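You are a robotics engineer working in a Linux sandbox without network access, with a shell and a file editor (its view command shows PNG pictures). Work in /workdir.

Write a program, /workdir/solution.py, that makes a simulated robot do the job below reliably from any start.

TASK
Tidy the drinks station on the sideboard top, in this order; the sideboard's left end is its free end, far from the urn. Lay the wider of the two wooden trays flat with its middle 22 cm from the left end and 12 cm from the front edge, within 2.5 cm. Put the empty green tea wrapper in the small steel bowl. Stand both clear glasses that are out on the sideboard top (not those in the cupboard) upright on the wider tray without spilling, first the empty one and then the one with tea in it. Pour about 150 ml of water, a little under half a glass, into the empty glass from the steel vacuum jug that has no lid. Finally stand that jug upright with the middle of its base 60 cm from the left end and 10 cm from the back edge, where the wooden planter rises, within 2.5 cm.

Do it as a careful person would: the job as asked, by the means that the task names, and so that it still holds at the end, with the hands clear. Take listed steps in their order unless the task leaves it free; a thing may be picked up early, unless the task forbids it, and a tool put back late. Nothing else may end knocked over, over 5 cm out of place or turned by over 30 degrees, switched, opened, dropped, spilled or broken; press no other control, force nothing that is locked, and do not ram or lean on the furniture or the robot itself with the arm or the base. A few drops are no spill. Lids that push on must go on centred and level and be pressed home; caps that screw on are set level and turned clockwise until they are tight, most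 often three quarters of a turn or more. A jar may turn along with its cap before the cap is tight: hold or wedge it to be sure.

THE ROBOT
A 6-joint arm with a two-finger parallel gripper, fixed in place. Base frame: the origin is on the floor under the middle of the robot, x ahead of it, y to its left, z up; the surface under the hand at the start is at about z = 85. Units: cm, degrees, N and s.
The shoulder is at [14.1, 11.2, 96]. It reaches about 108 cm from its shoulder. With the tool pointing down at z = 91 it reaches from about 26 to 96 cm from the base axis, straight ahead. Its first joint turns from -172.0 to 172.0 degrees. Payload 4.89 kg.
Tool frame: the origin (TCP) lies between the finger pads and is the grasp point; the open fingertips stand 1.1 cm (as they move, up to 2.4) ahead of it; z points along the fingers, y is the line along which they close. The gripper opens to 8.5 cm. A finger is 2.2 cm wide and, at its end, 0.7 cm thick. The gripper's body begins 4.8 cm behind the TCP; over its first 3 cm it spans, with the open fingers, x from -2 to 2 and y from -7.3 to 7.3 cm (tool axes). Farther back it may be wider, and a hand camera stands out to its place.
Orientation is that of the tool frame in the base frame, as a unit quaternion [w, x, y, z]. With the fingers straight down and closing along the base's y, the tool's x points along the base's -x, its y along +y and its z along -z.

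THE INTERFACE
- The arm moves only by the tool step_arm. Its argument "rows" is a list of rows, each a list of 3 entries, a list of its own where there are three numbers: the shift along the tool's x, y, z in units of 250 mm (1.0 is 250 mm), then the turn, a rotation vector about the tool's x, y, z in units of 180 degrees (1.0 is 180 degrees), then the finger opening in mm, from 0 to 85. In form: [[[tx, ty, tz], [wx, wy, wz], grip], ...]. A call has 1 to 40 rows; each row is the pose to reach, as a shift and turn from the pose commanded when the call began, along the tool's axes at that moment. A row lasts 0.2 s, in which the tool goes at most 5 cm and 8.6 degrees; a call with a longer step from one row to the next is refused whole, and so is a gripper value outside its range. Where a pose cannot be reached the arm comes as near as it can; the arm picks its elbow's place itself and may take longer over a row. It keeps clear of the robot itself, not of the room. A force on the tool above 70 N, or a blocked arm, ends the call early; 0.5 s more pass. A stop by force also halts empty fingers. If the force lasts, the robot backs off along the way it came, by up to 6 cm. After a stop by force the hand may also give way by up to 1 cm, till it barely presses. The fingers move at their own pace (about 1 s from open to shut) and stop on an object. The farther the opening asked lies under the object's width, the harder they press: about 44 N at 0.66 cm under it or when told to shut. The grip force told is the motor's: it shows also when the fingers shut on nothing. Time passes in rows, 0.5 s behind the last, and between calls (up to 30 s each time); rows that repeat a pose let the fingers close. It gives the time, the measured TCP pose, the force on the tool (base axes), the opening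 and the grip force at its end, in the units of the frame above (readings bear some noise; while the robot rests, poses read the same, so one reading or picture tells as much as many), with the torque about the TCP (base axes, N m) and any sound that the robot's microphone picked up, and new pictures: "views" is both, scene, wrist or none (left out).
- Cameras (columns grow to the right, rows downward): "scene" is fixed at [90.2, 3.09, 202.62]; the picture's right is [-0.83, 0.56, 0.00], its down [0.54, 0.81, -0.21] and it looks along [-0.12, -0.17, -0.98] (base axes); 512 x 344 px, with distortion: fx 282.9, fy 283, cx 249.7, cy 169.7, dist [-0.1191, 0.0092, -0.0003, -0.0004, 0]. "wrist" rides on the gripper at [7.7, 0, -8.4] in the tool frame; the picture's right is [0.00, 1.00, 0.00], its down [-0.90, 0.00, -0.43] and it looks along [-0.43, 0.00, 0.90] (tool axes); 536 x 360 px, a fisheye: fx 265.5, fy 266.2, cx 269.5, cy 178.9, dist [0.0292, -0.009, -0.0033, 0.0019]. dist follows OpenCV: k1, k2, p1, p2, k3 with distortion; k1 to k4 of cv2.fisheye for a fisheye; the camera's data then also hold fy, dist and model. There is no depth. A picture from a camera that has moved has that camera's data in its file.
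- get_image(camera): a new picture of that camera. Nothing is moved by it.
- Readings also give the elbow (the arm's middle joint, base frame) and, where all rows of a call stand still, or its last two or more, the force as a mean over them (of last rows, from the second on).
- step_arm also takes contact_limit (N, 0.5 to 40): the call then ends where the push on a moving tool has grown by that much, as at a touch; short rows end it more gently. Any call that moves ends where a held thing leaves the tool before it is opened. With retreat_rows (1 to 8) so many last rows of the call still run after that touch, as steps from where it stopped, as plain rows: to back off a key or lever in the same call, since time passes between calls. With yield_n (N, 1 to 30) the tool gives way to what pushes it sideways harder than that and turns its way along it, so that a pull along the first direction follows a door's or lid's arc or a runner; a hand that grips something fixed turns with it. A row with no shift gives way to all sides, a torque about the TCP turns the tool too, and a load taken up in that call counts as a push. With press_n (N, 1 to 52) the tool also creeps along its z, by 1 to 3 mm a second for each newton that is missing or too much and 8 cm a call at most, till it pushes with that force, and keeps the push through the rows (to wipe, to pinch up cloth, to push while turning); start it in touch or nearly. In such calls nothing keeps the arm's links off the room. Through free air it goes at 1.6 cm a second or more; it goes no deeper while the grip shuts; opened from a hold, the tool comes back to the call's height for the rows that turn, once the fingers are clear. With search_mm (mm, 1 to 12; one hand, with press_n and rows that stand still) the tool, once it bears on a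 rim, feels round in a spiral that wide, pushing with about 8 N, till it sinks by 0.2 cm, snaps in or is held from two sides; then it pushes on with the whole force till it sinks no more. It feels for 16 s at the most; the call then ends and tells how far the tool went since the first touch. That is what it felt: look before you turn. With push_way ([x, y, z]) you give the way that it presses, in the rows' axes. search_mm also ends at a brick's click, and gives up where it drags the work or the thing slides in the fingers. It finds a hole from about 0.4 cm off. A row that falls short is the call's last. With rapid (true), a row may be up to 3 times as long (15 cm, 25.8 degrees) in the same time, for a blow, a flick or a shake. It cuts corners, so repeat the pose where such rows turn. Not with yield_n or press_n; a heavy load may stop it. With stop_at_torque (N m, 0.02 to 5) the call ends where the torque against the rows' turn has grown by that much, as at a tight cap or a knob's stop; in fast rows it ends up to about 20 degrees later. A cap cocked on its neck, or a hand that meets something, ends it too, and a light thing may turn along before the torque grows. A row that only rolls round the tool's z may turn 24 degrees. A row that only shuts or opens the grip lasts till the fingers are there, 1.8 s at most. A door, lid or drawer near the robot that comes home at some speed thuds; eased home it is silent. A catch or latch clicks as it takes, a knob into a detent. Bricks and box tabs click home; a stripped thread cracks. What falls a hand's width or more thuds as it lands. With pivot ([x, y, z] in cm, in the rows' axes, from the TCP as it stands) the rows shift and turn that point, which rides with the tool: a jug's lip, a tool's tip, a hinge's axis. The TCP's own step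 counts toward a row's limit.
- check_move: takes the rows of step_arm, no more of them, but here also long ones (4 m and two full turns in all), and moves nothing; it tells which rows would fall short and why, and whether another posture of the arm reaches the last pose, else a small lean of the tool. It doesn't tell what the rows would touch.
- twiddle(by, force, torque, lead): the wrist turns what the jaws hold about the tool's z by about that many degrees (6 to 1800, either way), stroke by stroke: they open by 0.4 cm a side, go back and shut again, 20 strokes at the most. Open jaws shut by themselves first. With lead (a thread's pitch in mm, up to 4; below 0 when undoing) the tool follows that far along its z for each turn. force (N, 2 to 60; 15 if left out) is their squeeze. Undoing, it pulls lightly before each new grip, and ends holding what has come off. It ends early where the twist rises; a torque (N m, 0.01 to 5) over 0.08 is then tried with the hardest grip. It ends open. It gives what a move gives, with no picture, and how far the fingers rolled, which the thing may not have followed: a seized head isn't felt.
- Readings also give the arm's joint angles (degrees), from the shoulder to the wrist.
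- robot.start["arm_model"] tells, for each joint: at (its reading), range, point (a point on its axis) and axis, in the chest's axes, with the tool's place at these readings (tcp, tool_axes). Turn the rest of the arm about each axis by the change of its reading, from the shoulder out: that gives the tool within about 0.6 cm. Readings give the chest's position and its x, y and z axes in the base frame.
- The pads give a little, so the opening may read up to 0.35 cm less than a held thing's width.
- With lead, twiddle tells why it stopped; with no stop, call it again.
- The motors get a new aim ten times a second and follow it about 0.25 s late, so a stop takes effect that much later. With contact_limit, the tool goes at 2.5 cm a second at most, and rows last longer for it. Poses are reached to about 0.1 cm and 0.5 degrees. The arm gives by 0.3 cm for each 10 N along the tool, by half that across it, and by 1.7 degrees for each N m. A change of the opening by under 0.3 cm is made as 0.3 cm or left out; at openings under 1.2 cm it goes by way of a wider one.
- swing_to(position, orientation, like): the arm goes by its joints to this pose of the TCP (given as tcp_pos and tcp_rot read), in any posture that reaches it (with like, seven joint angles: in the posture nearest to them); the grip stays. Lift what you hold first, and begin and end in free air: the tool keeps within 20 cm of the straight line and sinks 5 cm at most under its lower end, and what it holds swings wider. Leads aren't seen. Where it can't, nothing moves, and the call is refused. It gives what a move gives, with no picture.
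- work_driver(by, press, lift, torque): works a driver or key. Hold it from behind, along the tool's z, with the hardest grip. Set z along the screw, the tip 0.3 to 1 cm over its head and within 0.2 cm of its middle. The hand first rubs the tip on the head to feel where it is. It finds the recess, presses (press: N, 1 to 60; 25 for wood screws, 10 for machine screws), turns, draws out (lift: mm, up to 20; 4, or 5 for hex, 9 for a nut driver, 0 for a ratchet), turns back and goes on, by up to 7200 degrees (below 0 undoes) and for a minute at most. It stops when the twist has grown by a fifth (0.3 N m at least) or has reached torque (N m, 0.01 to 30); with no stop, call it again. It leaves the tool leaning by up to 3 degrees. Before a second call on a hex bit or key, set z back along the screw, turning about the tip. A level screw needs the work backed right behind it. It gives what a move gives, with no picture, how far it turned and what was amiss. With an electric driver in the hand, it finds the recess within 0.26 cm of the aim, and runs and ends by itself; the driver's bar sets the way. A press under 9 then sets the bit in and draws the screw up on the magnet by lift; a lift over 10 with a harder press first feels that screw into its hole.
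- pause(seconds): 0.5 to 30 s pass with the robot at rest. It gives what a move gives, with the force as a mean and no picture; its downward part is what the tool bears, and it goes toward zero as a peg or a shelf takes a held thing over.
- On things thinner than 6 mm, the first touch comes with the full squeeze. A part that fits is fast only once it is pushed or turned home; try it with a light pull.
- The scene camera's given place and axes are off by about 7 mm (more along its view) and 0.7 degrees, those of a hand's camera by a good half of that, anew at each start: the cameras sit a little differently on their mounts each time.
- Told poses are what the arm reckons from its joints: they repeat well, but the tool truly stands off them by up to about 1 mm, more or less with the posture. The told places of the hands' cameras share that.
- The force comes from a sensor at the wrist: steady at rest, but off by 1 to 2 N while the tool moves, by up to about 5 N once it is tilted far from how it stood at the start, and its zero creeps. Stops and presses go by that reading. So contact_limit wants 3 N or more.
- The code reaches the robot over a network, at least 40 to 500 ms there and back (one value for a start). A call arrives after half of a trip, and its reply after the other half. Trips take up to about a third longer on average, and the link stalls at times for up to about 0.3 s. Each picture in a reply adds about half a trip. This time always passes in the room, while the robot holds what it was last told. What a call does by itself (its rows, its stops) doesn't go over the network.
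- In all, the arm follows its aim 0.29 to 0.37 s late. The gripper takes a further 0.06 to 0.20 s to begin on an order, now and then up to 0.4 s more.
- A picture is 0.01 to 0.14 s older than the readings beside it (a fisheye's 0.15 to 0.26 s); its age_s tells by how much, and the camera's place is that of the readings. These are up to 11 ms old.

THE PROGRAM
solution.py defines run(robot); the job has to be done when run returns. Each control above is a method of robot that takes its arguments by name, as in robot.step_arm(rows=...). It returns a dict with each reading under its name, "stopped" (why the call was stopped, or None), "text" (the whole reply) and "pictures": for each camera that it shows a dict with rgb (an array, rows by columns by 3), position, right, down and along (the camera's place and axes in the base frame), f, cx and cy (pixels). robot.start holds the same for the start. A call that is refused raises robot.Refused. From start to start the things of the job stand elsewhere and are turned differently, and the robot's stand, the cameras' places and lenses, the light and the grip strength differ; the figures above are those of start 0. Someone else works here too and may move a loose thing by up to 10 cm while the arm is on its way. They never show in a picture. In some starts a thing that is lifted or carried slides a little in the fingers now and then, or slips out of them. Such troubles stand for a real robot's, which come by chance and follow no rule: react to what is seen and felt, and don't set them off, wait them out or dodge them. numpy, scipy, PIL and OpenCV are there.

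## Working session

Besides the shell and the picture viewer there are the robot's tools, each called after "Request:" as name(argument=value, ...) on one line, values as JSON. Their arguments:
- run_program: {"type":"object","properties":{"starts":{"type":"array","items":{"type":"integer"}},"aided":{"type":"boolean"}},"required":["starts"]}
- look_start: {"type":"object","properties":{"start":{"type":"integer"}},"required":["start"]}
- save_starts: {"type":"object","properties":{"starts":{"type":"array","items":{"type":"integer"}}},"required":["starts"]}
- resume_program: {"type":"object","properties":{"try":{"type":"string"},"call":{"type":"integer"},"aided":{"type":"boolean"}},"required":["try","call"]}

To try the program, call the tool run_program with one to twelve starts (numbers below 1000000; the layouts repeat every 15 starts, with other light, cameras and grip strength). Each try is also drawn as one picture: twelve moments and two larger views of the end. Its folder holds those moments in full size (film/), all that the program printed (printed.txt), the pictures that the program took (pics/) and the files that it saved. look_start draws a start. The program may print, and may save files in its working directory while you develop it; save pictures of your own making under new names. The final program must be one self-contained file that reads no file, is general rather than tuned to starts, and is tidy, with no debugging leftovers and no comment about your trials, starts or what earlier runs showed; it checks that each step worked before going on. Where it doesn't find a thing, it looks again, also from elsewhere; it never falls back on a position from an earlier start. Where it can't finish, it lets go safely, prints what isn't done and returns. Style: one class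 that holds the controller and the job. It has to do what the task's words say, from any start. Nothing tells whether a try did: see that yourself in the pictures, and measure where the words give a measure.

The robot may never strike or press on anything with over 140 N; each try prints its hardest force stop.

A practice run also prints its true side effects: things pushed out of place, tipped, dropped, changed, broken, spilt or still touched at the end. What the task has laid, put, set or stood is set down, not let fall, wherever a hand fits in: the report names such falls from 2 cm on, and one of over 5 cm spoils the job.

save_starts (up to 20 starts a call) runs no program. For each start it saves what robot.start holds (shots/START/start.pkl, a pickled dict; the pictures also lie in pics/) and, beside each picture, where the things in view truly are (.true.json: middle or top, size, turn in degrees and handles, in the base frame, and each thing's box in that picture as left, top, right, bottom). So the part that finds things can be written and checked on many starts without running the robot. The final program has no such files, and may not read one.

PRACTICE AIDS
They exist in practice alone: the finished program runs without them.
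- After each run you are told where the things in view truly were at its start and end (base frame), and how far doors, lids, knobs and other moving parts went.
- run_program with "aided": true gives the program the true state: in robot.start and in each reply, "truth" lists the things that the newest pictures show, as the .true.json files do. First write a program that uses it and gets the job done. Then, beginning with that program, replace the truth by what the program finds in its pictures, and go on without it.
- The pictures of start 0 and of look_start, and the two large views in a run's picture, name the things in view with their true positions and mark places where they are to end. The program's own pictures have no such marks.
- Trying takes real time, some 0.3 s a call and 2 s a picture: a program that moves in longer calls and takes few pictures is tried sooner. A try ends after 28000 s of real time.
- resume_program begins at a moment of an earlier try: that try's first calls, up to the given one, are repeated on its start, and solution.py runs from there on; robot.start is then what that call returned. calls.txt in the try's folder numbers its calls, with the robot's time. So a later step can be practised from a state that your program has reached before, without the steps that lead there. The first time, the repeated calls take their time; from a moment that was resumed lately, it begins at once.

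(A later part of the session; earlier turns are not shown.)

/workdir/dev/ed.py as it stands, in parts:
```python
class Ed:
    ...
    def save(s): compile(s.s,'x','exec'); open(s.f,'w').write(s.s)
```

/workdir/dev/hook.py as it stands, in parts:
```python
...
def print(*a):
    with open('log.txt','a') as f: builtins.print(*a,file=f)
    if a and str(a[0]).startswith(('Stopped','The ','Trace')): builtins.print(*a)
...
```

Request:
run_program(starts=[112,113,114,115,116,117,118,119,120,121,122,123])

```text
start 112: the program ran to its end; ended at 648 s after 355 calls; force stops 0; side effects: none; picture: runs/037_start112/film.png
truly, at the start (base frame, cm): wide wooden tray middle [83.8, 2.4, 85.9], turned -163.0 degrees; sideboard top top [68.9, -62.5, 85.0], turned -90.0 degrees; empty tea wrapper middle [43.7, -50.3, 86.1], its own corners [[40.7, -49.0, 86.1], [41.4, -54.1, 86.0], [48.3, -52.4, 86.0], [46.6, -45.9, 86.2]], 100% lying open; steel bowl middle [48.1, -25.9, 87.6], turned -62.0 degrees; glass middle [77.4, -42.6, 89.3], turned 62.0 degrees; glass middle [75.0, -24.0, 89.3], turned -90.0 degrees; open vacuum jug middle [97.0, 27.7, 99.9], turned 167.0 degrees; jug row's left end top [98.0, -24.5, 85.0], turned -90.0 degrees; narrow wooden tray middle [44.0, -50.0, 85.9], turned -90.0 degrees; torn wrapper scrap middle [48.1, -25.8, 85.5], its own corners [[47.0, -26.4, 85.6], [48.8, -27.4, 85.4], [48.6, -26.0, 85.5], [48.2, -24.0, 85.5]], 100% lying open
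truly, at the end (base frame, cm): wide wooden tray middle [44.1, 13.8, 85.9], turned -94.0 degrees; sideboard top top [68.9, -62.5, 85.0], turned -90.0 degrees; empty tea wrapper middle [47.8, -24.9, 86.3], its own corners [[46.0, -25.0, 85.5], [45.6, -26.8, 86.2], [49.0, -27.2, 87.5], [49.7, -23.5, 85.4]], 44% lying open; steel bowl middle [48.1, -25.9, 87.6], turned -62.0 degrees; glass middle [44.2, 20.7, 90.1], turned 102.0 degrees; glass middle [43.8, 7.2, 90.1], turned -63.0 degrees; open vacuum jug middle [96.6, -22.1, 99.9], turned 85.0 degrees
truly, parts that move: far left sideboard drawer slides from 0 (shut) to 320 (open) mm: 0 at the start, 0 to 0 on the way, 0 at the end; middle left sideboard drawer slides from 0 (shut) to 320 (open) mm: 0 at the start, 0 to 0 on the way, 0 at the end; tea jug lid turns from 0 (shut) to 78 (open) degrees: -0 at the start, -0 to -0 on the way, -0 at the end; water jug lid turns from 0 (shut) to 78 (open) degrees: -0 at the start, -0 to -0 on the way, -0 at the end
The glass holds about 146 ml of water.
The drinks station is tidy.

start 113: the program ran to its end; ended at 581 s after 356 calls; force stops 0; side effects: none; picture: runs/037_start113/film.png
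truly, at the start (base frame, cm): wide wooden tray middle [83.3, 1.8, 85.9], turned -163.0 degrees; sideboard top top [68.9, -62.5, 85.0], turned -90.0 degrees; empty tea wrapper middle [43.7, -50.3, 86.1], its own corners [[40.6, -49.0, 86.1], [41.4, -54.1, 86.0], [48.3, -52.4, 86.0], [46.6, -45.9, 86.2]], 100% lying open; steel bowl middle [66.5, -39.3, 87.6], turned 40.0 degrees; glass middle [76.9, -54.2, 89.3], turned 168.0 degrees; glass middle [71.7, -23.8, 89.3], turned 101.0 degrees; open vacuum jug middle [97.0, 27.7, 99.9], turned 167.0 degrees; jug row's left end top [98.0, -24.5, 85.0], turned -90.0 degrees; narrow wooden tray middle [44.0, -50.0, 85.9], turned -90.0 degrees
truly, at the end (base frame, cm): wide wooden tray middle [44.3, 13.7, 85.9], turned -94.0 degrees; sideboard top top [68.9, -62.5, 85.0], turned -90.0 degrees; empty tea wrapper middle [66.6, -39.6, 86.6], its own corners [[65.3, -39.4, 87.2], [63.6, -40.3, 85.7], [68.6, -41.5, 85.4], [69.4, -37.8, 86.4]], 34% lying open; steel bowl middle [66.5, -39.3, 87.6], turned 40.0 degrees; glass middle [46.1, 20.3, 90.1], turned -169.0 degrees; glass middle [44.2, 7.1, 90.1], turned 127.0 degrees; open vacuum jug middle [97.3, -22.2, 99.9], turned 73.0 degrees
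truly, parts that move: far left sideboard drawer slides from 0 (shut) to 320 (open) mm: 0 at the start, 0 to 0 on the way, 0 at the end; tea jug lid turns from 0 (shut) to 78 (open) degrees: -0 at the start, -0 to -0 on the way, -0 at the end; water jug lid turns from 0 (shut) to 78 (open) degrees: -0 at the start, -0 to -0 on the way, -0 at the end
The glass holds about 144 ml of water.
The drinks station is tidy.

start 114: the program ran to its end; ended at 636 s after 369 calls; force stops 0; side effects: none; picture: runs/037_start114/film.png
truly, at the start (base frame, cm): wide wooden tray middle [89.7, 4.6, 85.9], turned -163.0 degrees; sideboard top top [68.9, -62.5, 85.0], turned -90.0 degrees; empty tea wrapper middle [43.7, -50.3, 86.1], its own corners [[40.7, -49.0, 86.1], [41.4, -54.1, 86.0], [48.3, -52.4, 86.0], [46.6, -45.9, 86.2]], 100% lying open; steel bowl middle [44.2, -11.8, 87.6], turned -21.0 degrees; glass middle [79.4, -40.8, 89.3], turned 9.0 degrees; glass middle [75.0, -24.0, 89.3], turned -90.0 degrees; open vacuum jug middle [97.0, 27.7, 99.9], turned 167.0 degrees; jug row's left end top [98.0, -24.5, 85.0], turned -90.0 degrees; narrow wooden tray middle [44.0, -50.0, 85.9], turned -90.0 degrees
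truly, at the end (base frame, cm): wide wooden tray middle [44.2, 13.6, 85.9], turned -88.0 degrees; sideboard top top [68.9, -62.5, 85.0], turned -90.0 degrees; empty tea wrapper middle [43.9, -11.0, 86.4], its own corners [[42.0, -11.3, 85.6], [41.9, -13.0, 86.4], [44.9, -13.1, 87.5], [46.1, -9.4, 85.4]], 43% lying open; steel bowl middle [44.2, -11.8, 87.6], turned -21.0 degrees; glass middle [44.3, 20.5, 90.1], turned 48.0 degrees; glass middle [44.4, 7.0, 90.1], turned -65.0 degrees; open vacuum jug middle [96.5, -22.0, 99.9], turned 75.0 degrees
truly, parts that move: far left sideboard drawer slides from 0 (shut) to 320 (open) mm: 0 at the start, 0 to 0 on the way, 0 at the end; tea jug lid turns from 0 (shut) to 78 (open) degrees: -0 at the start, -0 to -0 on the way, -0 at the end; water jug lid turns from 0 (shut) to 78 (open) degrees: -0 at the start, -0 to -0 on the way, -0 at the end; middle left sideboard drawer slides from 0 (shut) to 320 (open) mm: 0 at the start, 0 to 0 on the way, 0 at the end
The glass holds about 156 ml of water.
The drinks station is tidy.

start 115: the program ran to its end; ended at 751 s after 356 calls; force stops 0; side effects: none; picture: runs/037_start115/film.png
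truly, at the start (base frame, cm): wide wooden tray middle [94.7, -0.4, 85.9], turned -163.0 degrees; sideboard top top [73.9, -67.5, 85.0], turned -90.0 degrees; empty tea wrapper middle [48.7, -55.3, 86.1], its own corners [[45.6, -54.0, 86.1], [46.4, -59.1, 86.0], [53.3, -57.4, 86.0], [51.6, -50.9, 86.2]], 100% lying open; steel bowl middle [57.2, -27.5, 87.6], turned -116.0 degrees; glass middle [81.9, -47.4, 89.3], turned 36.0 degrees; glass middle [80.0, -29.0, 89.3], turned -90.0 degrees; open vacuum jug middle [102.0, 22.7, 99.9], turned 167.0 degrees; jug row's left end top [103.0, -29.5, 85.0], turned -90.0 degrees; torn wrapper scrap middle [57.2, -27.5, 85.5], its own corners [[56.1, -26.9, 85.6], [56.4, -29.0, 85.4], [57.4, -28.0, 85.5], [58.8, -26.5, 85.5]], 100% lying open; narrow wooden tray middle [49.0, -55.0, 85.9], turned -90.0 degrees
truly, at the end (base frame, cm): wide wooden tray middle [49.4, 8.9, 85.9], turned -86.0 degrees; sideboard top top [73.9, -67.5, 85.0], turned -90.0 degrees; empty tea wrapper middle [57.0, -25.8, 86.5], its own corners [[55.3, -25.7, 85.7], [54.5, -27.7, 85.9], [58.3, -27.9, 88.5], [58.0, -24.7, 85.7]], 45% lying open; steel bowl middle [57.2, -27.5, 87.6], turned -116.0 degrees; glass middle [49.7, 15.8, 90.1], turned 66.0 degrees; glass middle [50.7, 1.9, 90.1], turned -84.0 degrees; open vacuum jug middle [101.4, -26.4, 99.9], turned 77.0 degrees
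truly, parts that move: far left sideboard drawer slides from 0 (shut) to 320 (open) mm: 0 at the start, 0 to 0 on the way, 0 at the end; middle left sideboard drawer slides from 0 (shut) to 320 (open) mm: 0 at the start, 0 to 0 on the way, 0 at the end; tea jug lid turns from 0 (shut) to 78 (open) degrees: -0 at the start, -0 to -0 on the way, -0 at the end; water jug lid turns from 0 (shut) to 78 (open) degrees: -0 at the start, -0 to -0 on the way, -0 at the end
The glass holds about 154 ml of water.
The drinks station is tidy.

start 116: the program ran to its end; ended at 683 s after 366 calls; force stops 0; side effects: none; picture: runs/037_start116/film.png
truly, at the start (base frame, cm): wide wooden tray middle [89.7, -0.4, 85.9], turned -163.0 degrees; sideboard top top [68.9, -67.5, 85.0], turned -90.0 degrees; empty tea wrapper middle [43.7, -55.3, 86.1], its own corners [[40.6, -54.0, 86.1], [41.4, -59.1, 86.0], [48.3, -57.4, 86.0], [46.6, -50.9, 86.2]], 100% lying open; steel bowl middle [62.3, -44.4, 87.6], turned 123.0 degrees; glass middle [84.8, -47.4, 89.3], turned -90.0 degrees; glass middle [72.8, -28.1, 89.3], turned -123.0 degrees; open vacuum jug middle [97.0, 22.7, 99.9], turned 167.0 degrees; jug row's left end top [98.0, -29.5, 85.0], turned -90.0 degrees; torn wrapper scrap middle [62.3, -44.5, 85.5], its own corners [[63.4, -43.8, 85.6], [61.5, -43.0, 85.4], [61.8, -44.3, 85.5], [62.3, -46.3, 85.5]], 100% lying open; narrow wooden tray middle [44.0, -55.0, 85.9], turned -90.0 degrees
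truly, at the end (base frame, cm): wide wooden tray middle [44.4, 8.8, 85.9], turned -90.0 degrees; sideboard top top [68.9, -67.5, 85.0], turned -90.0 degrees; empty tea wrapper middle [61.8, -45.1, 86.3], its own corners [[59.3, -44.3, 86.0], [59.1, -43.4, 85.4], [66.0, -44.8, 85.8], [63.9, -44.7, 88.2]], 56% lying open; steel bowl middle [62.3, -44.4, 87.6], turned 123.0 degrees; glass middle [44.5, 15.8, 90.1], turned -52.0 degrees; glass middle [44.8, 2.5, 90.1], turned -102.0 degrees; open vacuum jug middle [96.1, -26.9, 99.9], turned 84.0 degrees
truly, parts that move: far left sideboard drawer slides from 0 (shut) to 320 (open) mm: 0 at the start, 0 to 0 on the way, 0 at the end; middle left sideboard drawer slides from 0 (shut) to 320 (open) mm: 0 at the start, 0 to 0 on the way, 0 at the end; tea jug lid turns from 0 (shut) to 78 (open) degrees: -0 at the start, -0 to -0 on the way, -0 at the end; water jug lid turns from 0 (shut) to 78 (open) degrees: -0 at the start, -0 to -0 on the way, -0 at the end
The glass holds about 179 ml of water.
The drinks station is tidy.

start 117: the program ran to its end; ended at 745 s after 367 calls; force stops 0; side effects: none; picture: runs/037_start117/film.png
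truly, at the start (base frame, cm): wide wooden tray middle [78.8, 1.4, 85.9], turned -163.0 degrees; sideboard top top [68.9, -62.5, 85.0], turned -90.0 degrees; empty tea wrapper middle [43.7, -50.3, 86.1], its own corners [[40.6, -49.0, 86.1], [41.4, -54.1, 86.0], [48.3, -52.4, 86.0], [46.6, -45.9, 86.2]], 100% lying open; steel bowl middle [47.0, -18.5, 87.6], turned -53.0 degrees; glass middle [79.1, -45.1, 89.3], turned -177.0 degrees; glass middle [77.5, -20.8, 89.3], turned 174.0 degrees; open vacuum jug middle [97.0, 27.7, 99.9], turned 167.0 degrees; jug row's left end top [98.0, -24.5, 85.0], turned -90.0 degrees; torn wrapper scrap middle [47.0, -18.4, 85.5], its own corners [[45.9, -19.2, 85.6], [47.9, -19.9, 85.4], [47.5, -18.5, 85.5], [46.8, -16.6, 85.5]], 100% lying open
truly, at the end (base frame, cm): wide wooden tray middle [44.4, 13.6, 85.9], turned -92.0 degrees; sideboard top top [68.9, -62.5, 85.0], turned -90.0 degrees; empty tea wrapper middle [46.7, -18.6, 87.2], its own corners [[44.4, -17.9, 86.4], [43.4, -19.1, 85.8], [50.4, -19.5, 85.8], [50.6, -16.9, 86.3]], 32% lying open; steel bowl middle [47.0, -18.5, 87.6], turned -53.0 degrees; glass middle [44.7, 20.4, 90.1], turned -144.0 degrees; glass middle [44.3, 7.0, 90.1], turned -160.0 degrees; open vacuum jug middle [96.2, -22.0, 99.9], turned 87.0 degrees
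truly, parts that move: far left sideboard drawer slides from 0 (shut) to 320 (open) mm: 0 at the start, 0 to 0 on the way, 0 at the end; middle left sideboard drawer slides from 0 (shut) to 320 (open) mm: 0 at the start, 0 to 0 on the way, 0 at the end; tea jug lid turns from 0 (shut) to 78 (open) degrees: -0 at the start, -0 to -0 on the way, -0 at the end; water jug lid turns from 0 (shut) to 78 (open) degrees: -0 at the start, -0 to -0 on the way, -0 at the end
The glass holds about 146 ml of water.
The drinks station is tidy.

start 118: the program ran to its end; ended at 610 s after 382 calls; force stops 0; side effects: none; picture: runs/037_start118/film.png
truly, at the start (base frame, cm): wide wooden tray middle [90.4, 4.2, 85.9], turned -163.0 degrees; sideboard top top [68.9, -62.5, 85.0], turned -90.0 degrees; empty tea wrapper middle [43.7, -50.3, 86.1], its own corners [[40.6, -49.0, 86.1], [41.4, -54.1, 86.0], [48.3, -52.4, 86.0], [46.6, -45.9, 86.2]], 100% lying open; steel bowl middle [53.7, -25.6, 87.6], turned 57.0 degrees; glass middle [84.8, -42.4, 89.3], turned -90.0 degrees; glass middle [79.5, -27.6, 89.3], turned -99.0 degrees; open vacuum jug middle [97.0, 27.7, 99.9], turned 167.0 degrees; jug row's left end top [98.0, -24.5, 85.0], turned -90.0 degrees; torn wrapper scrap middle [53.6, -25.6, 85.5], its own corners [[54.7, -26.4, 85.6], [54.7, -24.3, 85.4], [53.6, -25.1, 85.5], [52.0, -26.4, 85.5]], 100% lying open
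truly, at the end (base frame, cm): wide wooden tray middle [44.2, 13.7, 85.9], turned -90.0 degrees; sideboard top top [68.9, -62.5, 85.0], turned -90.0 degrees; empty tea wrapper middle [54.2, -25.8, 86.9], its own corners [[52.6, -25.1, 87.6], [51.9, -26.6, 86.2], [54.7, -27.7, 85.4], [56.0, -24.6, 86.8]], 27% lying open; steel bowl middle [53.7, -25.6, 87.6], turned 57.0 degrees; glass middle [44.0, 20.6, 90.1], turned -52.0 degrees; glass middle [45.3, 7.0, 90.1], turned -86.0 degrees; open vacuum jug middle [96.3, -21.9, 99.9], turned 83.0 degrees
truly, parts that move: far left sideboard drawer slides from 0 (shut) to 320 (open) mm: 0 at the start, 0 to 0 on the way, 0 at the end; middle left sideboard drawer slides from 0 (shut) to 320 (open) mm: 0 at the start, 0 to 0 on the way, 0 at the end; tea jug lid turns from 0 (shut) to 78 (open) degrees: -0 at the start, -0 to -0 on the way, -0 at the end; water jug lid turns from 0 (shut) to 78 (open) degrees: -0 at the start, -0 to -0 on the way, -0 at the end
The glass holds about 150 ml of water.
The drinks station is tidy.

start 119: the program ran to its end; ended at 710 s after 441 calls; force stops 0; side effects: none; picture: runs/037_start119/film.png
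truly, at the start (base frame, cm): wide wooden tray middle [77.0, 1.0, 85.9], turned -163.0 degrees; sideboard top top [68.9, -62.5, 85.0], turned -90.0 degrees; empty tea wrapper middle [43.7, -50.3, 86.1], its own corners [[40.7, -49.0, 86.1], [41.4, -54.1, 86.0], [48.3, -52.4, 86.0], [46.6, -45.9, 86.2]], 100% lying open; steel bowl middle [49.4, -12.8, 87.6], turned -84.0 degrees; glass middle [76.5, -41.2, 89.3], turned 162.0 degrees; glass middle [75.0, -24.0, 89.3], turned -90.0 degrees; open vacuum jug middle [97.0, 27.7, 99.9], turned 167.0 degrees; jug row's left end top [98.0, -24.5, 85.0], turned -90.0 degrees; torn wrapper scrap middle [49.4, -12.7, 85.5], its own corners [[48.2, -12.8, 85.6], [49.5, -14.4, 85.4], [49.8, -13.1, 85.5], [50.2, -11.1, 85.5]], 100% lying open
truly, at the end (base frame, cm): wide wooden tray middle [43.9, 13.9, 85.9], turned -96.0 degrees; sideboard top top [68.9, -62.5, 85.0], turned -90.0 degrees; empty tea wrapper middle [49.2, -13.1, 87.2], its own corners [[46.7, -12.7, 86.4], [46.0, -13.9, 85.7], [53.1, -13.2, 85.8], [51.2, -10.5, 87.2]], 33% lying open; steel bowl middle [49.4, -12.8, 87.6], turned -84.0 degrees; glass middle [45.0, 20.8, 90.1], turned -168.0 degrees; glass middle [44.0, 7.1, 90.1], turned -76.0 degrees; open vacuum jug middle [96.8, -21.5, 99.9], turned 71.0 degrees
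truly, parts that move: far left sideboard drawer slides from 0 (shut) to 320 (open) mm: 0 at the start, 0 to 0 on the way, 0 at the end; middle left sideboard drawer slides from 0 (shut) to 320 (open) mm: 0 at the start, 0 to 0 on the way, 0 at the end; tea jug lid turns from 0 (shut) to 78 (open) degrees: -0 at the start, -0 to -0 on the way, -0 at the end; water jug lid turns from 0 (shut) to 78 (open) degrees: -0 at the start, -0 to -0 on the way, -0 at the end
The glass holds about 143 ml of water.
The drinks station is tidy.

start 120: the program ran to its end; ended at 598 s after 368 calls; force stops 0; side effects: none; picture: runs/037_start120/film.png
truly, at the start (base frame, cm): wide wooden tray middle [90.0, -1.3, 85.9], turned -163.0 degrees; sideboard top top [73.9, -67.5, 85.0], turned -90.0 degrees; empty tea wrapper middle [48.7, -55.3, 86.1], its own corners [[45.6, -54.0, 86.1], [46.4, -59.1, 86.0], [53.3, -57.4, 86.0], [51.6, -50.9, 86.2]], 100% lying open; steel bowl middle [51.5, -22.2, 87.6], turned -49.0 degrees; glass middle [82.0, -49.1, 89.3], turned 9.0 degrees; glass middle [76.0, -26.2, 89.3], turned -41.0 degrees; open vacuum jug middle [102.0, 22.7, 99.9], turned 167.0 degrees; jug row's left end top [103.0, -29.5, 85.0], turned -90.0 degrees
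truly, at the end (base frame, cm): wide wooden tray middle [49.0, 8.9, 85.9], turned -94.0 degrees; sideboard top top [73.9, -67.5, 85.0], turned -90.0 degrees; empty tea wrapper middle [51.1, -22.2, 87.1], its own corners [[48.5, -22.1, 86.4], [48.1, -22.7, 85.7], [55.1, -22.5, 85.8], [53.3, -19.8, 87.0]], 41% lying open; steel bowl middle [51.5, -22.2, 87.6], turned -49.0 degrees; glass middle [49.5, 15.6, 90.1], turned 49.0 degrees; glass middle [48.3, 2.4, 90.1], turned -15.0 degrees; open vacuum jug middle [101.4, -26.8, 99.9], turned 68.0 degrees
truly, parts that move: far left sideboard drawer slides from 0 (shut) to 320 (open) mm: 0 at the start, 0 to 0 on the way, 0 at the end; middle left sideboard drawer slides from 0 (shut) to 320 (open) mm: 0 at the start, 0 to 0 on the way, 0 at the end; tea jug lid turns from 0 (shut) to 78 (open) degrees: -0 at the start, -0 to -0 on the way, -0 at the end; water jug lid turns from 0 (shut) to 78 (open) degrees: -0 at the start, -0 to -0 on the way, -0 at the end
The glass holds about 154 ml of water.
The drinks station is tidy.

start 121: the program ran to its end; ended at 570 s after 354 calls; force stops 0; side effects: none; picture: runs/037_start121/film.png
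truly, at the start (base frame, cm): wide wooden tray middle [89.7, 4.6, 85.9], turned -163.0 degrees; sideboard top top [68.9, -62.5, 85.0], turned -90.0 degrees; empty tea wrapper middle [43.7, -50.3, 86.1], its own corners [[40.6, -49.0, 86.1], [41.4, -54.1, 86.0], [48.3, -52.4, 86.0], [46.6, -45.9, 86.2]], 100% lying open; steel bowl middle [57.9, -16.9, 87.6], turned -12.0 degrees; glass middle [77.6, -42.3, 89.3], turned -82.0 degrees; glass middle [75.0, -24.0, 89.3], turned -90.0 degrees; open vacuum jug middle [97.0, 27.7, 99.9], turned 167.0 degrees; jug row's left end top [98.0, -24.5, 85.0], turned -90.0 degrees; torn wrapper scrap middle [57.8, -16.9, 85.5], its own corners [[57.5, -18.1, 85.6], [59.5, -17.3, 85.4], [58.3, -16.6, 85.5], [56.5, -15.6, 85.5]], 100% lying open
truly, at the end (base frame, cm): wide wooden tray middle [44.3, 14.2, 85.9], turned -89.0 degrees; sideboard top top [68.9, -62.5, 85.0], turned -90.0 degrees; empty tea wrapper middle [57.7, -15.6, 86.3], its own corners [[55.8, -15.5, 85.5], [55.4, -17.6, 85.8], [58.7, -17.6, 88.2], [59.1, -14.8, 85.4]], 45% lying open; steel bowl middle [57.9, -16.9, 87.6], turned -12.0 degrees; glass middle [44.2, 21.1, 90.1], turned -45.0 degrees; glass middle [44.1, 7.5, 90.1], turned -61.0 degrees; open vacuum jug middle [97.3, -21.7, 99.9], turned 75.0 degrees
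truly, parts that move: tea jug lid turns from 0 (shut) to 78 (open) degrees: -0 at the start, -0 to -0 on the way, -0 at the end; water jug lid turns from 0 (shut) to 78 (open) degrees: -0 at the start, -0 to -0 on the way, -0 at the end
The glass holds about 138 ml of water.
The drinks station is tidy.

start 122: the program ran to its end; ended at 726 s after 345 calls; force stops 0; side effects: none; picture: runs/037_start122/film.png
truly, at the start (base frame, cm): wide wooden tray middle [83.6, 3.3, 85.9], turned -163.0 degrees; sideboard top top [68.9, -62.5, 85.0], turned -90.0 degrees; empty tea wrapper middle [43.7, -50.3, 86.1], its own corners [[40.7, -49.0, 86.1], [41.4, -54.1, 86.0], [48.3, -52.4, 86.0], [46.6, -45.9, 86.2]], 100% lying open; steel bowl middle [61.8, -26.9, 87.6], turned -30.0 degrees; glass middle [84.8, -42.4, 89.3], turned -90.0 degrees; glass middle [79.0, -23.9, 89.3], turned 165.0 degrees; open vacuum jug middle [97.0, 27.7, 99.9], turned 167.0 degrees; jug row's left end top [98.0, -24.5, 85.0], turned -90.0 degrees; narrow wooden tray middle [44.0, -50.0, 85.9], turned -90.0 degrees
truly, at the end (base frame, cm): wide wooden tray middle [44.4, 14.1, 85.9], turned -95.0 degrees; sideboard top top [68.9, -62.5, 85.0], turned -90.0 degrees; empty tea wrapper middle [61.8, -26.8, 86.7], its own corners [[60.2, -26.4, 86.9], [59.6, -28.3, 85.8], [63.1, -28.7, 85.5], [63.9, -24.7, 86.5]], 31% lying open; steel bowl middle [61.8, -26.9, 87.6], turned -30.0 degrees; glass middle [45.5, 21.1, 90.1], turned -61.0 degrees; glass middle [44.0, 7.7, 90.1], turned -172.0 degrees; open vacuum jug middle [96.2, -21.9, 99.9], turned 80.0 degrees; jug row's left end top [98.0, -24.5, 85.0], turned -90.0 degrees
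truly, parts that move: far left sideboard drawer slides from 0 (shut) to 320 (open) mm: 0 at the start, 0 to 0 on the way, 0 at the end; middle left sideboard drawer slides from 0 (shut) to 320 (open) mm: 0 at the start, 0 to 0 on the way, 0 at the end; tea jug lid turns from 0 (shut) to 78 (open) degrees: -0 at the start, -0 to -0 on the way, -0 at the end; water jug lid turns from 0 (shut) to 78 (open) degrees: -0 at the start, -0 to -0 on the way, -0 at the end
The glass holds about 152 ml of water.
The drinks station is tidy.

start 123: the program ran to its end; ended at 693 s after 342 calls; force stops 0; side effects: none; picture: runs/037_start123/film.png
truly, at the start (base frame, cm): wide wooden tray middle [85.8, 4.1, 85.9], turned -163.0 degrees; sideboard top top [68.9, -62.5, 85.0], turned -90.0 degrees; empty tea wrapper middle [43.7, -50.3, 86.1], its own corners [[40.6, -49.0, 86.1], [41.4, -54.1, 86.0], [48.3, -52.4, 86.0], [46.6, -45.9, 86.2]], 100% lying open; steel bowl middle [46.4, -21.9, 87.6], turned 177.0 degrees; glass middle [77.9, -52.8, 89.3], turned -101.0 degrees; glass middle [71.8, -22.0, 89.3], turned 6.0 degrees; open vacuum jug middle [97.0, 27.7, 99.9], turned 167.0 degrees; jug row's left end top [98.0, -24.5, 85.0], turned -90.0 degrees; narrow wooden tray middle [44.0, -50.0, 85.9], turned -90.0 degrees
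truly, at the end (base frame, cm): wide wooden tray middle [44.5, 14.3, 85.9], turned -96.0 degrees; sideboard top top [68.9, -62.5, 85.0], turned -90.0 degrees; empty tea wrapper middle [46.1, -21.9, 87.1], its own corners [[43.7, -21.8, 86.2], [42.9, -22.9, 85.8], [49.9, -22.3, 85.7], [49.4, -19.9, 86.0]], 28% lying open; steel bowl middle [46.4, -21.9, 87.6], turned 177.0 degrees; glass middle [44.8, 21.1, 90.1], turned -61.0 degrees; glass middle [43.8, 7.8, 90.1], turned 33.0 degrees; open vacuum jug middle [96.9, -22.0, 99.9], turned 78.0 degrees
truly, parts that move: far left sideboard drawer slides from 0 (shut) to 320 (open) mm: 0 at the start, 0 to 0 on the way, 0 at the end; middle left sideboard drawer slides from 0 (shut) to 320 (open) mm: 0 at the start, 0 to 0 on the way, 0 at the end; tea jug lid turns from 0 (shut) to 78 (open) degrees: -0 at the start, -0 to -0 on the way, -0 at the end; water jug lid turns from 0 (shut) to 78 (open) degrees: -0 at the start, -0 to -0 on the way, -0 at the end
The glass holds about 156 ml of water.
The drinks station is tidy.
```

```bash
cd /workdir; python - <<'E'
import numpy as np,glob
from PIL import Image
D={112:(68.9,-62.5,44.1,13.8,96.6,-22.1,85),113:(68.9,-62.5,44.3,13.7,97.3,-22.2,73),114:(68.9,-62.5,44.2,13.6,96.5,-22,75),115:(73.9,-67.5,49.4,8.9,101.4,-26.4,77),116:(68.9,-67.5,44.4,8.8,96.1,-26.9,84),117:(68.9,-62.5,44.4,13.6,96.2,-22,87),118:(68.9,-62.5,44.2,13.7,96.3,-21.9,83),119:(68.9,-62.5,43.9,13.9,96.8,-21.5,71),120:(73.9,-67.5,49,8.9,101.4,-26.8,68),121:(68.9,-62.5,44.3,14.2,97.3,-21.7,75),122:(68.9,-62.5,44.4,14.1,96.2,-21.9,80),123:(68.9,-62.5,44.5,14.3,96.9,-22,78)}
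im=Image.new('RGB',(536*4,360*3))
for i,(k,(tx,ty,a,b,jx,jy,t)) in enumerate(D.items()):
    h=np.radians(t-180); base=np.array([jx,jy])+2.23*np.array([np.cos(h),np.sin(h)])
    d=f'runs/037_start{k}'
    s=''.join({'step_arm':'m','get_image':'I','pause':'p'}[l.split()[-1]] for l in open(d+'/calls.txt')); n=s.index('p')
    print(k,'tray off %.1f'%np.hypot(a-(tx-25.4),b-(ty+76.5)),'jug off %.1f'%np.hypot(*(base-[tx+27.4,ty+38.5])),n,len(s)-n)
    print('   ',s[:n]); print('   ',s[n:])
    im.paste(Image.open(sorted(glob.glob(d+'/pics/*wrist.png'))[-1]),(536*(i%4),360*(i//4)))
im.save('dev/m037.png')
E
cmp solution.py runs/037_start123/solution.py && echo same
```

```text
112 tray off 0.6 jug off 0.3 160 195
    mImImImImImImImImImImImmImmmIImmmmmmImmmIImmmmmmImmImImImImmmmmmImmmmmmImImImmImImImImImmmImmmmIImmmmmImImImImImImImImmmImmmIImmmmmImImImImImImmmImImImmmIImIImm
    pmmpIImmpIImmIIImIImppIIIpmppIIIpmppIIIpmppIIIpmppIIIpmppIIIpmppIIIpmppppIIIpmpppppIIIpmmIImpIIpmmpmpmmmmmImImImmmmImmImmImImImmmIImIImmpmmpIImmpIImIImIImIIpmmpmpmpmmmmmmImImImImImImImImImmmmImmm
113 tray off 0.9 jug off 0.5 147 209
    mImImImImImImImImImImImmImmmIImmmmmImmImImImImmmmmmImmmmmmImImImmImImImImImmmImmmmIImmmmmImImImImImImImImmmImmmIImmmmmImImImImImImmmImImImmmIImIImm
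    pmmpIImmpIImmIIImIImppIIIpmppIIIpmppIIIpmppIIIpmppIIIpmppIIIpmppIIIpmppIIIpmppppppIIIpmppIIIpmppppmmmIImpIIpmmpmpmpmmmmmImImImmmmImmImmImImImmmIImIImmpmmpIImmpIImIImIImIIpmmpmpmpmmmmmmImImImImImImImImImmmmImmm
114 tray off 0.8 jug off 0.4 159 210
    mImImImImImImImImImImImmImmmIImmmmmmImmmIImmmmmImmImImImImmmmmmImmmmmmImImImmImImImImImmmImmmmIImmmmmImImImImImImImImmmImmmIImmmmmImImImImImImmmImImImmmIImIImm
    pmmpIImmpIImmIIImIImppIIIpmppIIIpmppIIIpmppIIIpmppIIIpmppIIIpmppIIIpmppIIIpmpppppIIIpmppIIIpmppppIIIpmmmIImpIIpmmpmpmmmmmImImImmmmImmImmImImImmmIImIImmpmmpIImmpIImIImIImIIpmmpmpmpmmmmmmImImImImImImImImImmmmImmm
115 tray off 0.9 jug off 0.6 148 208
    mImImImImImImImImImImImmImmmIImmmmmmImmImImImImmmmmmImmmmmmImImImmImImImImImmmImmmmIImmmmmImImImImImImImImmmImmmIImmmmmImImImImImImmmImImImmmIImIImm
    pmmpIImmpIImmIIImIImppIIIpmppIIIpmppIIIpmppIIIpmppIIIpmppIIIpmppIIIpmppIIIpmppIIIpmppppIIIpmpppmmmIImpIIpmmpmpmpmpmmmmmImImImmmmImmImmImImImmmIImIImmpmmpIImmpIImIImIImIIpmmpmpmpmmmmmmImImImImImImImImImmmmImmm
116 tray off 0.9 jug off 0.4 160 206
    mImImImImImImImImImImImmImmmIImmmmmmImmmIImmmmmmImmImImImImmmmmmImmmmmmImImImmImImImImImmmImmmmIImmmmmImImImImImImImImmmImmmIImmmmmImImImImImImmmImImImmmIImIImm
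    pmmpIImmpIImmIIImIImpppIIIpmppIIIpmppIIIpmppIIIpmppIIIpmppIIIpmppIIIpmppIIIpmpppppIIIpmpppppIIIpmppmmmIImpIIpmmpmpmmmmmImImImmmmImmImmImImImmmIImIImmpmmpIImmpIImIImIImIIpmmpmpmmmmmmImImImImImImImImImmmmImmm
117 tray off 1.0 jug off 0.3 163 204
    mImImImImImImImImImImImmImmmIImmmmmmImmImImImImmmmmmImmmmmmImImImmImImImImImmmImmImImImImImmmImmmmIImmmmmImImImImImImImImmmImmmIImmmmmImImImImImImmmImImImmmIImIImm
    pmmpIImmpIImmIIImIImppIIIpmppIIIpmppIIIpmppIIIpmppIIIpmppIIIpmppIIIpmppIIIpmppppIIIpmppIIIpmppIIIpmmIImpIIpmmpmpmmmmmImImImmmmImmImmImImImmmIImIImmpmmpIImmpIImIImIImIIpmmpmpmmmmmmImImImImImImImImImmmmImmm
118 tray off 0.8 jug off 0.3 175 207
    mImImImImImImImImImImImmImmmIImmmmmmImmmIImmmmmmImmImImImImmmmmmImmmmmmImImImmImImImImImmmImmmmIImmmmmImImImImImImImImmmImmImImImImImmmImmmIImmmmmImImImImImImmmImImImmmIImIImm
    pmmpIImmpIImmIIImIImppIIIpmppIIIpmppIIIpmppIIIpmppIIIpmppIIIpmppIIIpmppIIIpmppppIIIpmppppIIIpmppIIIpmmmIImpIIpmmpmpmmmmmImImImmmmImmImmImImImmmIImIImmpmmpIImmpIImIImIImIIpmmpmpmmmmmmImImImImImImImImImmmmImmm
119 tray off 0.4 jug off 0.5 176 265
    mImImImImImImImImImImImmImmmIImmmmmmImImmmIImmmmmImmImImImImmmmmmImmmmmmImImImmImImImImImmmImmImImImImImmmImmmmIImmmmmImImImImImImImImmmImmmIImmmmmImImImImImImmmImImImmmIImIImm
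    pmmpIImmpIImmIIImIImppIIIpmppIIIpmppIIIpmppIIIpmppIIIpmppIIIpmppIIIpmppIIIpmppIIIpmppIIIpmppppppppIIIpmmIImpIIpmmpmpmpmmmmmImImImmmmImmImmImImImmmIImIImmpmmpIImmpIImIImIImIIpmmpmpmpmmmmmmImImImmImImImmmIImIImmpmmpIImpIImIImIImIIpmmpmpmmmmmmImImImImImImImImImmmmImmm
120 tray off 0.5 jug off 0.7 158 210
    mImImImImImImImImImImImmImmmIImmmmmImmmIImmmmmImmImImImImmmmmmImmmmmmImImImmImImImImImmmImmmmIImmmmmImImImImImImImImmmImmmIImmmmmImImImImImImmmImImImmmIImIImm
    pmmpIImmpIImmIIImIImppIIIpmppIIIpmppIIIpmppIIIpmppIIIpmppIIIpmppIIIpmppIIIpmppppppIIIpmpppIIIpmppmmmIImpIIpmmpmpmpmpmmmmmImImImmmmImmImmImImImmmIImIImmpmmpIImmpIImIImIImIIpmmpmpmpmmmmmmImImImImImImImImImmmmImmm
121 tray off 0.8 jug off 0.4 149 205
    mImImImImImImImImImImImmImmmIImmmmmmmImmImImImImmmmmmImmmmmmImImImmImImImImImmmImmmmIImmmmmImImImImImImImImmmImmmIImmmmmImImImImImImmmImImImmmIImIImm
    pmmpIImmpIImmIIImIImppIIIpmppIIIpmppIIIpmppIIIpmppIIIpmppIIIpmppIIIpmppIIIpmpppppppIIIpmppIIIpmpppmmmIImpIIpmmpmpmmmmmImImImmmmImmImmImImImmmIImIImmpmmpIImmpIImIImIImIIpmmpmpmmmmmmImImImImImImImImImmmmImmm
122 tray off 0.9 jug off 0.5 148 197
    mImImImImImImImImImImImmImmmIImmmmmmImmImImImImmmmmmImmmmmmImImImmImImImImImmmImmmmIImmmmmImImImImImImImImmmImmmIImmmmmImImImImImImmmImImImmmIImIImm
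    pmmpIImmpIImmIIImIImppIIIpmppIIIpmppIIIpmppIIIpmppIIIpmppIIIpmppIIIpmppIIIpmpppppIIIpmppmmmIImpIIpmmpmpmmmmmImImImmmmImmImmImImImmmIImIImmpmmpIImmpIImIImIImIIpmmpmpmpmmmmmmImImImImImImImImImmmmImmm
123 tray off 1.0 jug off 0.2 148 194
    mImImImImImImImImImImImmImmmIImmmmmmImmImImImImmmmmmImmmmmmImImImmImImImImImmmImmmmIImmmmmImImImImImImImImmmImmmIImmmmmImImImImImImmmImImImmmIImIImm
    pmmpIImmpIImmIIImIImppIIIpmppIIIpmppIIIpmppIIIpmppIIIpmppIIIpmppIIIpmppppIIIpmpppppIIIpmmIImmpIIpmmpmpmmmmmImImImmmmImmImmImImImmmIImIImmpmmpIImmpIImIImIImIIpmmpmpmmmmmmImImImImImImImImImmmmImmm
same
```

View /workdir/dev/m037.png

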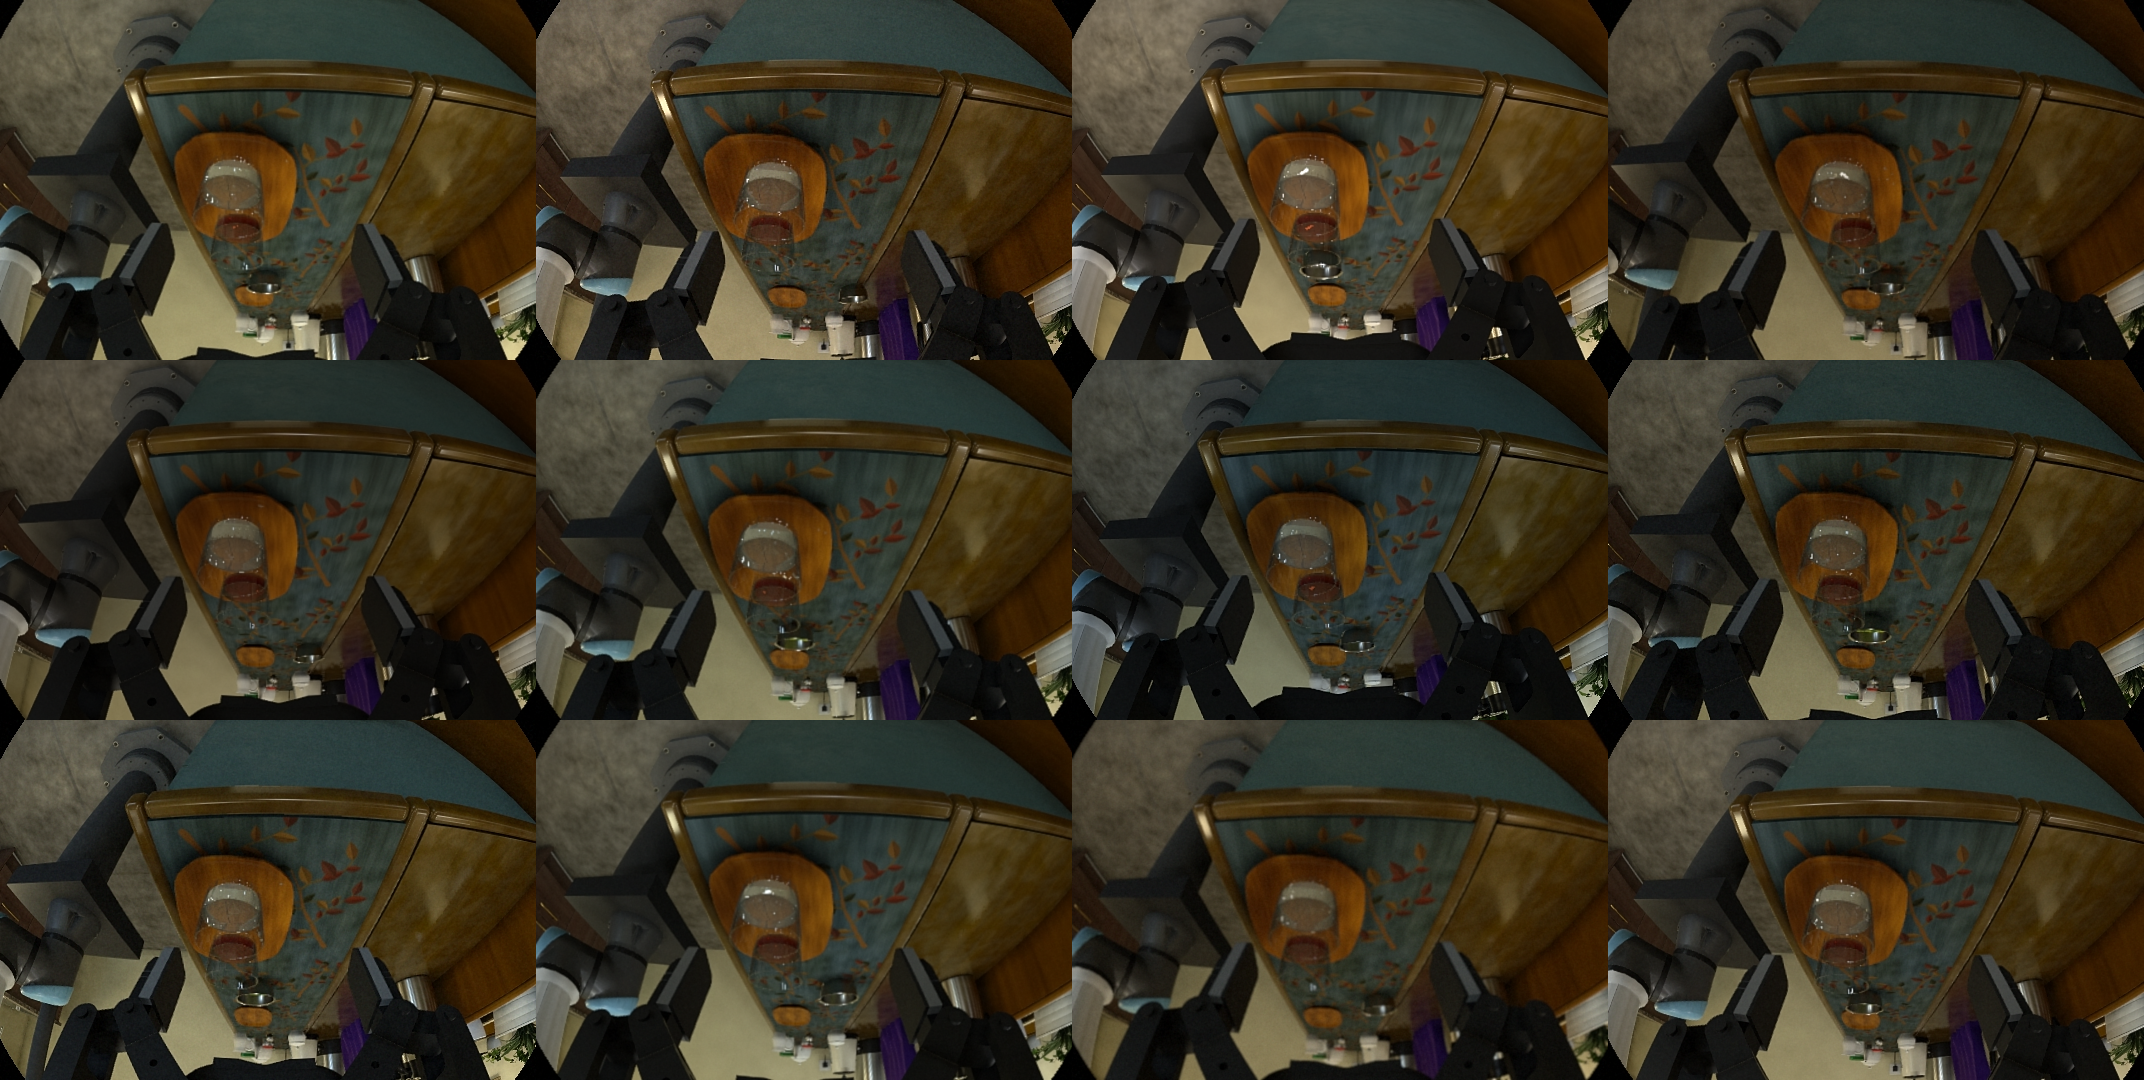

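View /workdir/runs/037_start119/film.png

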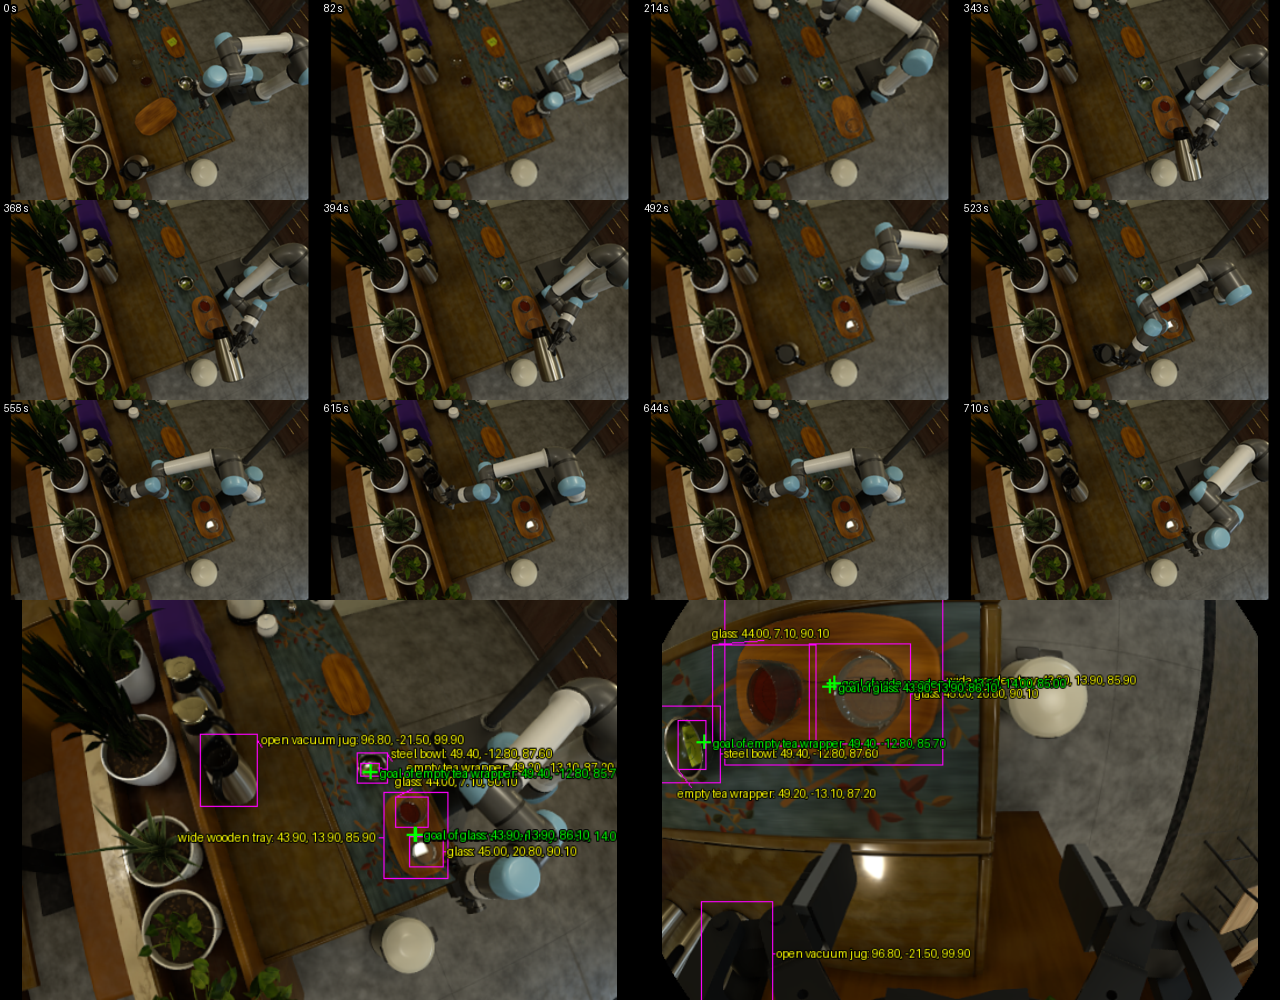

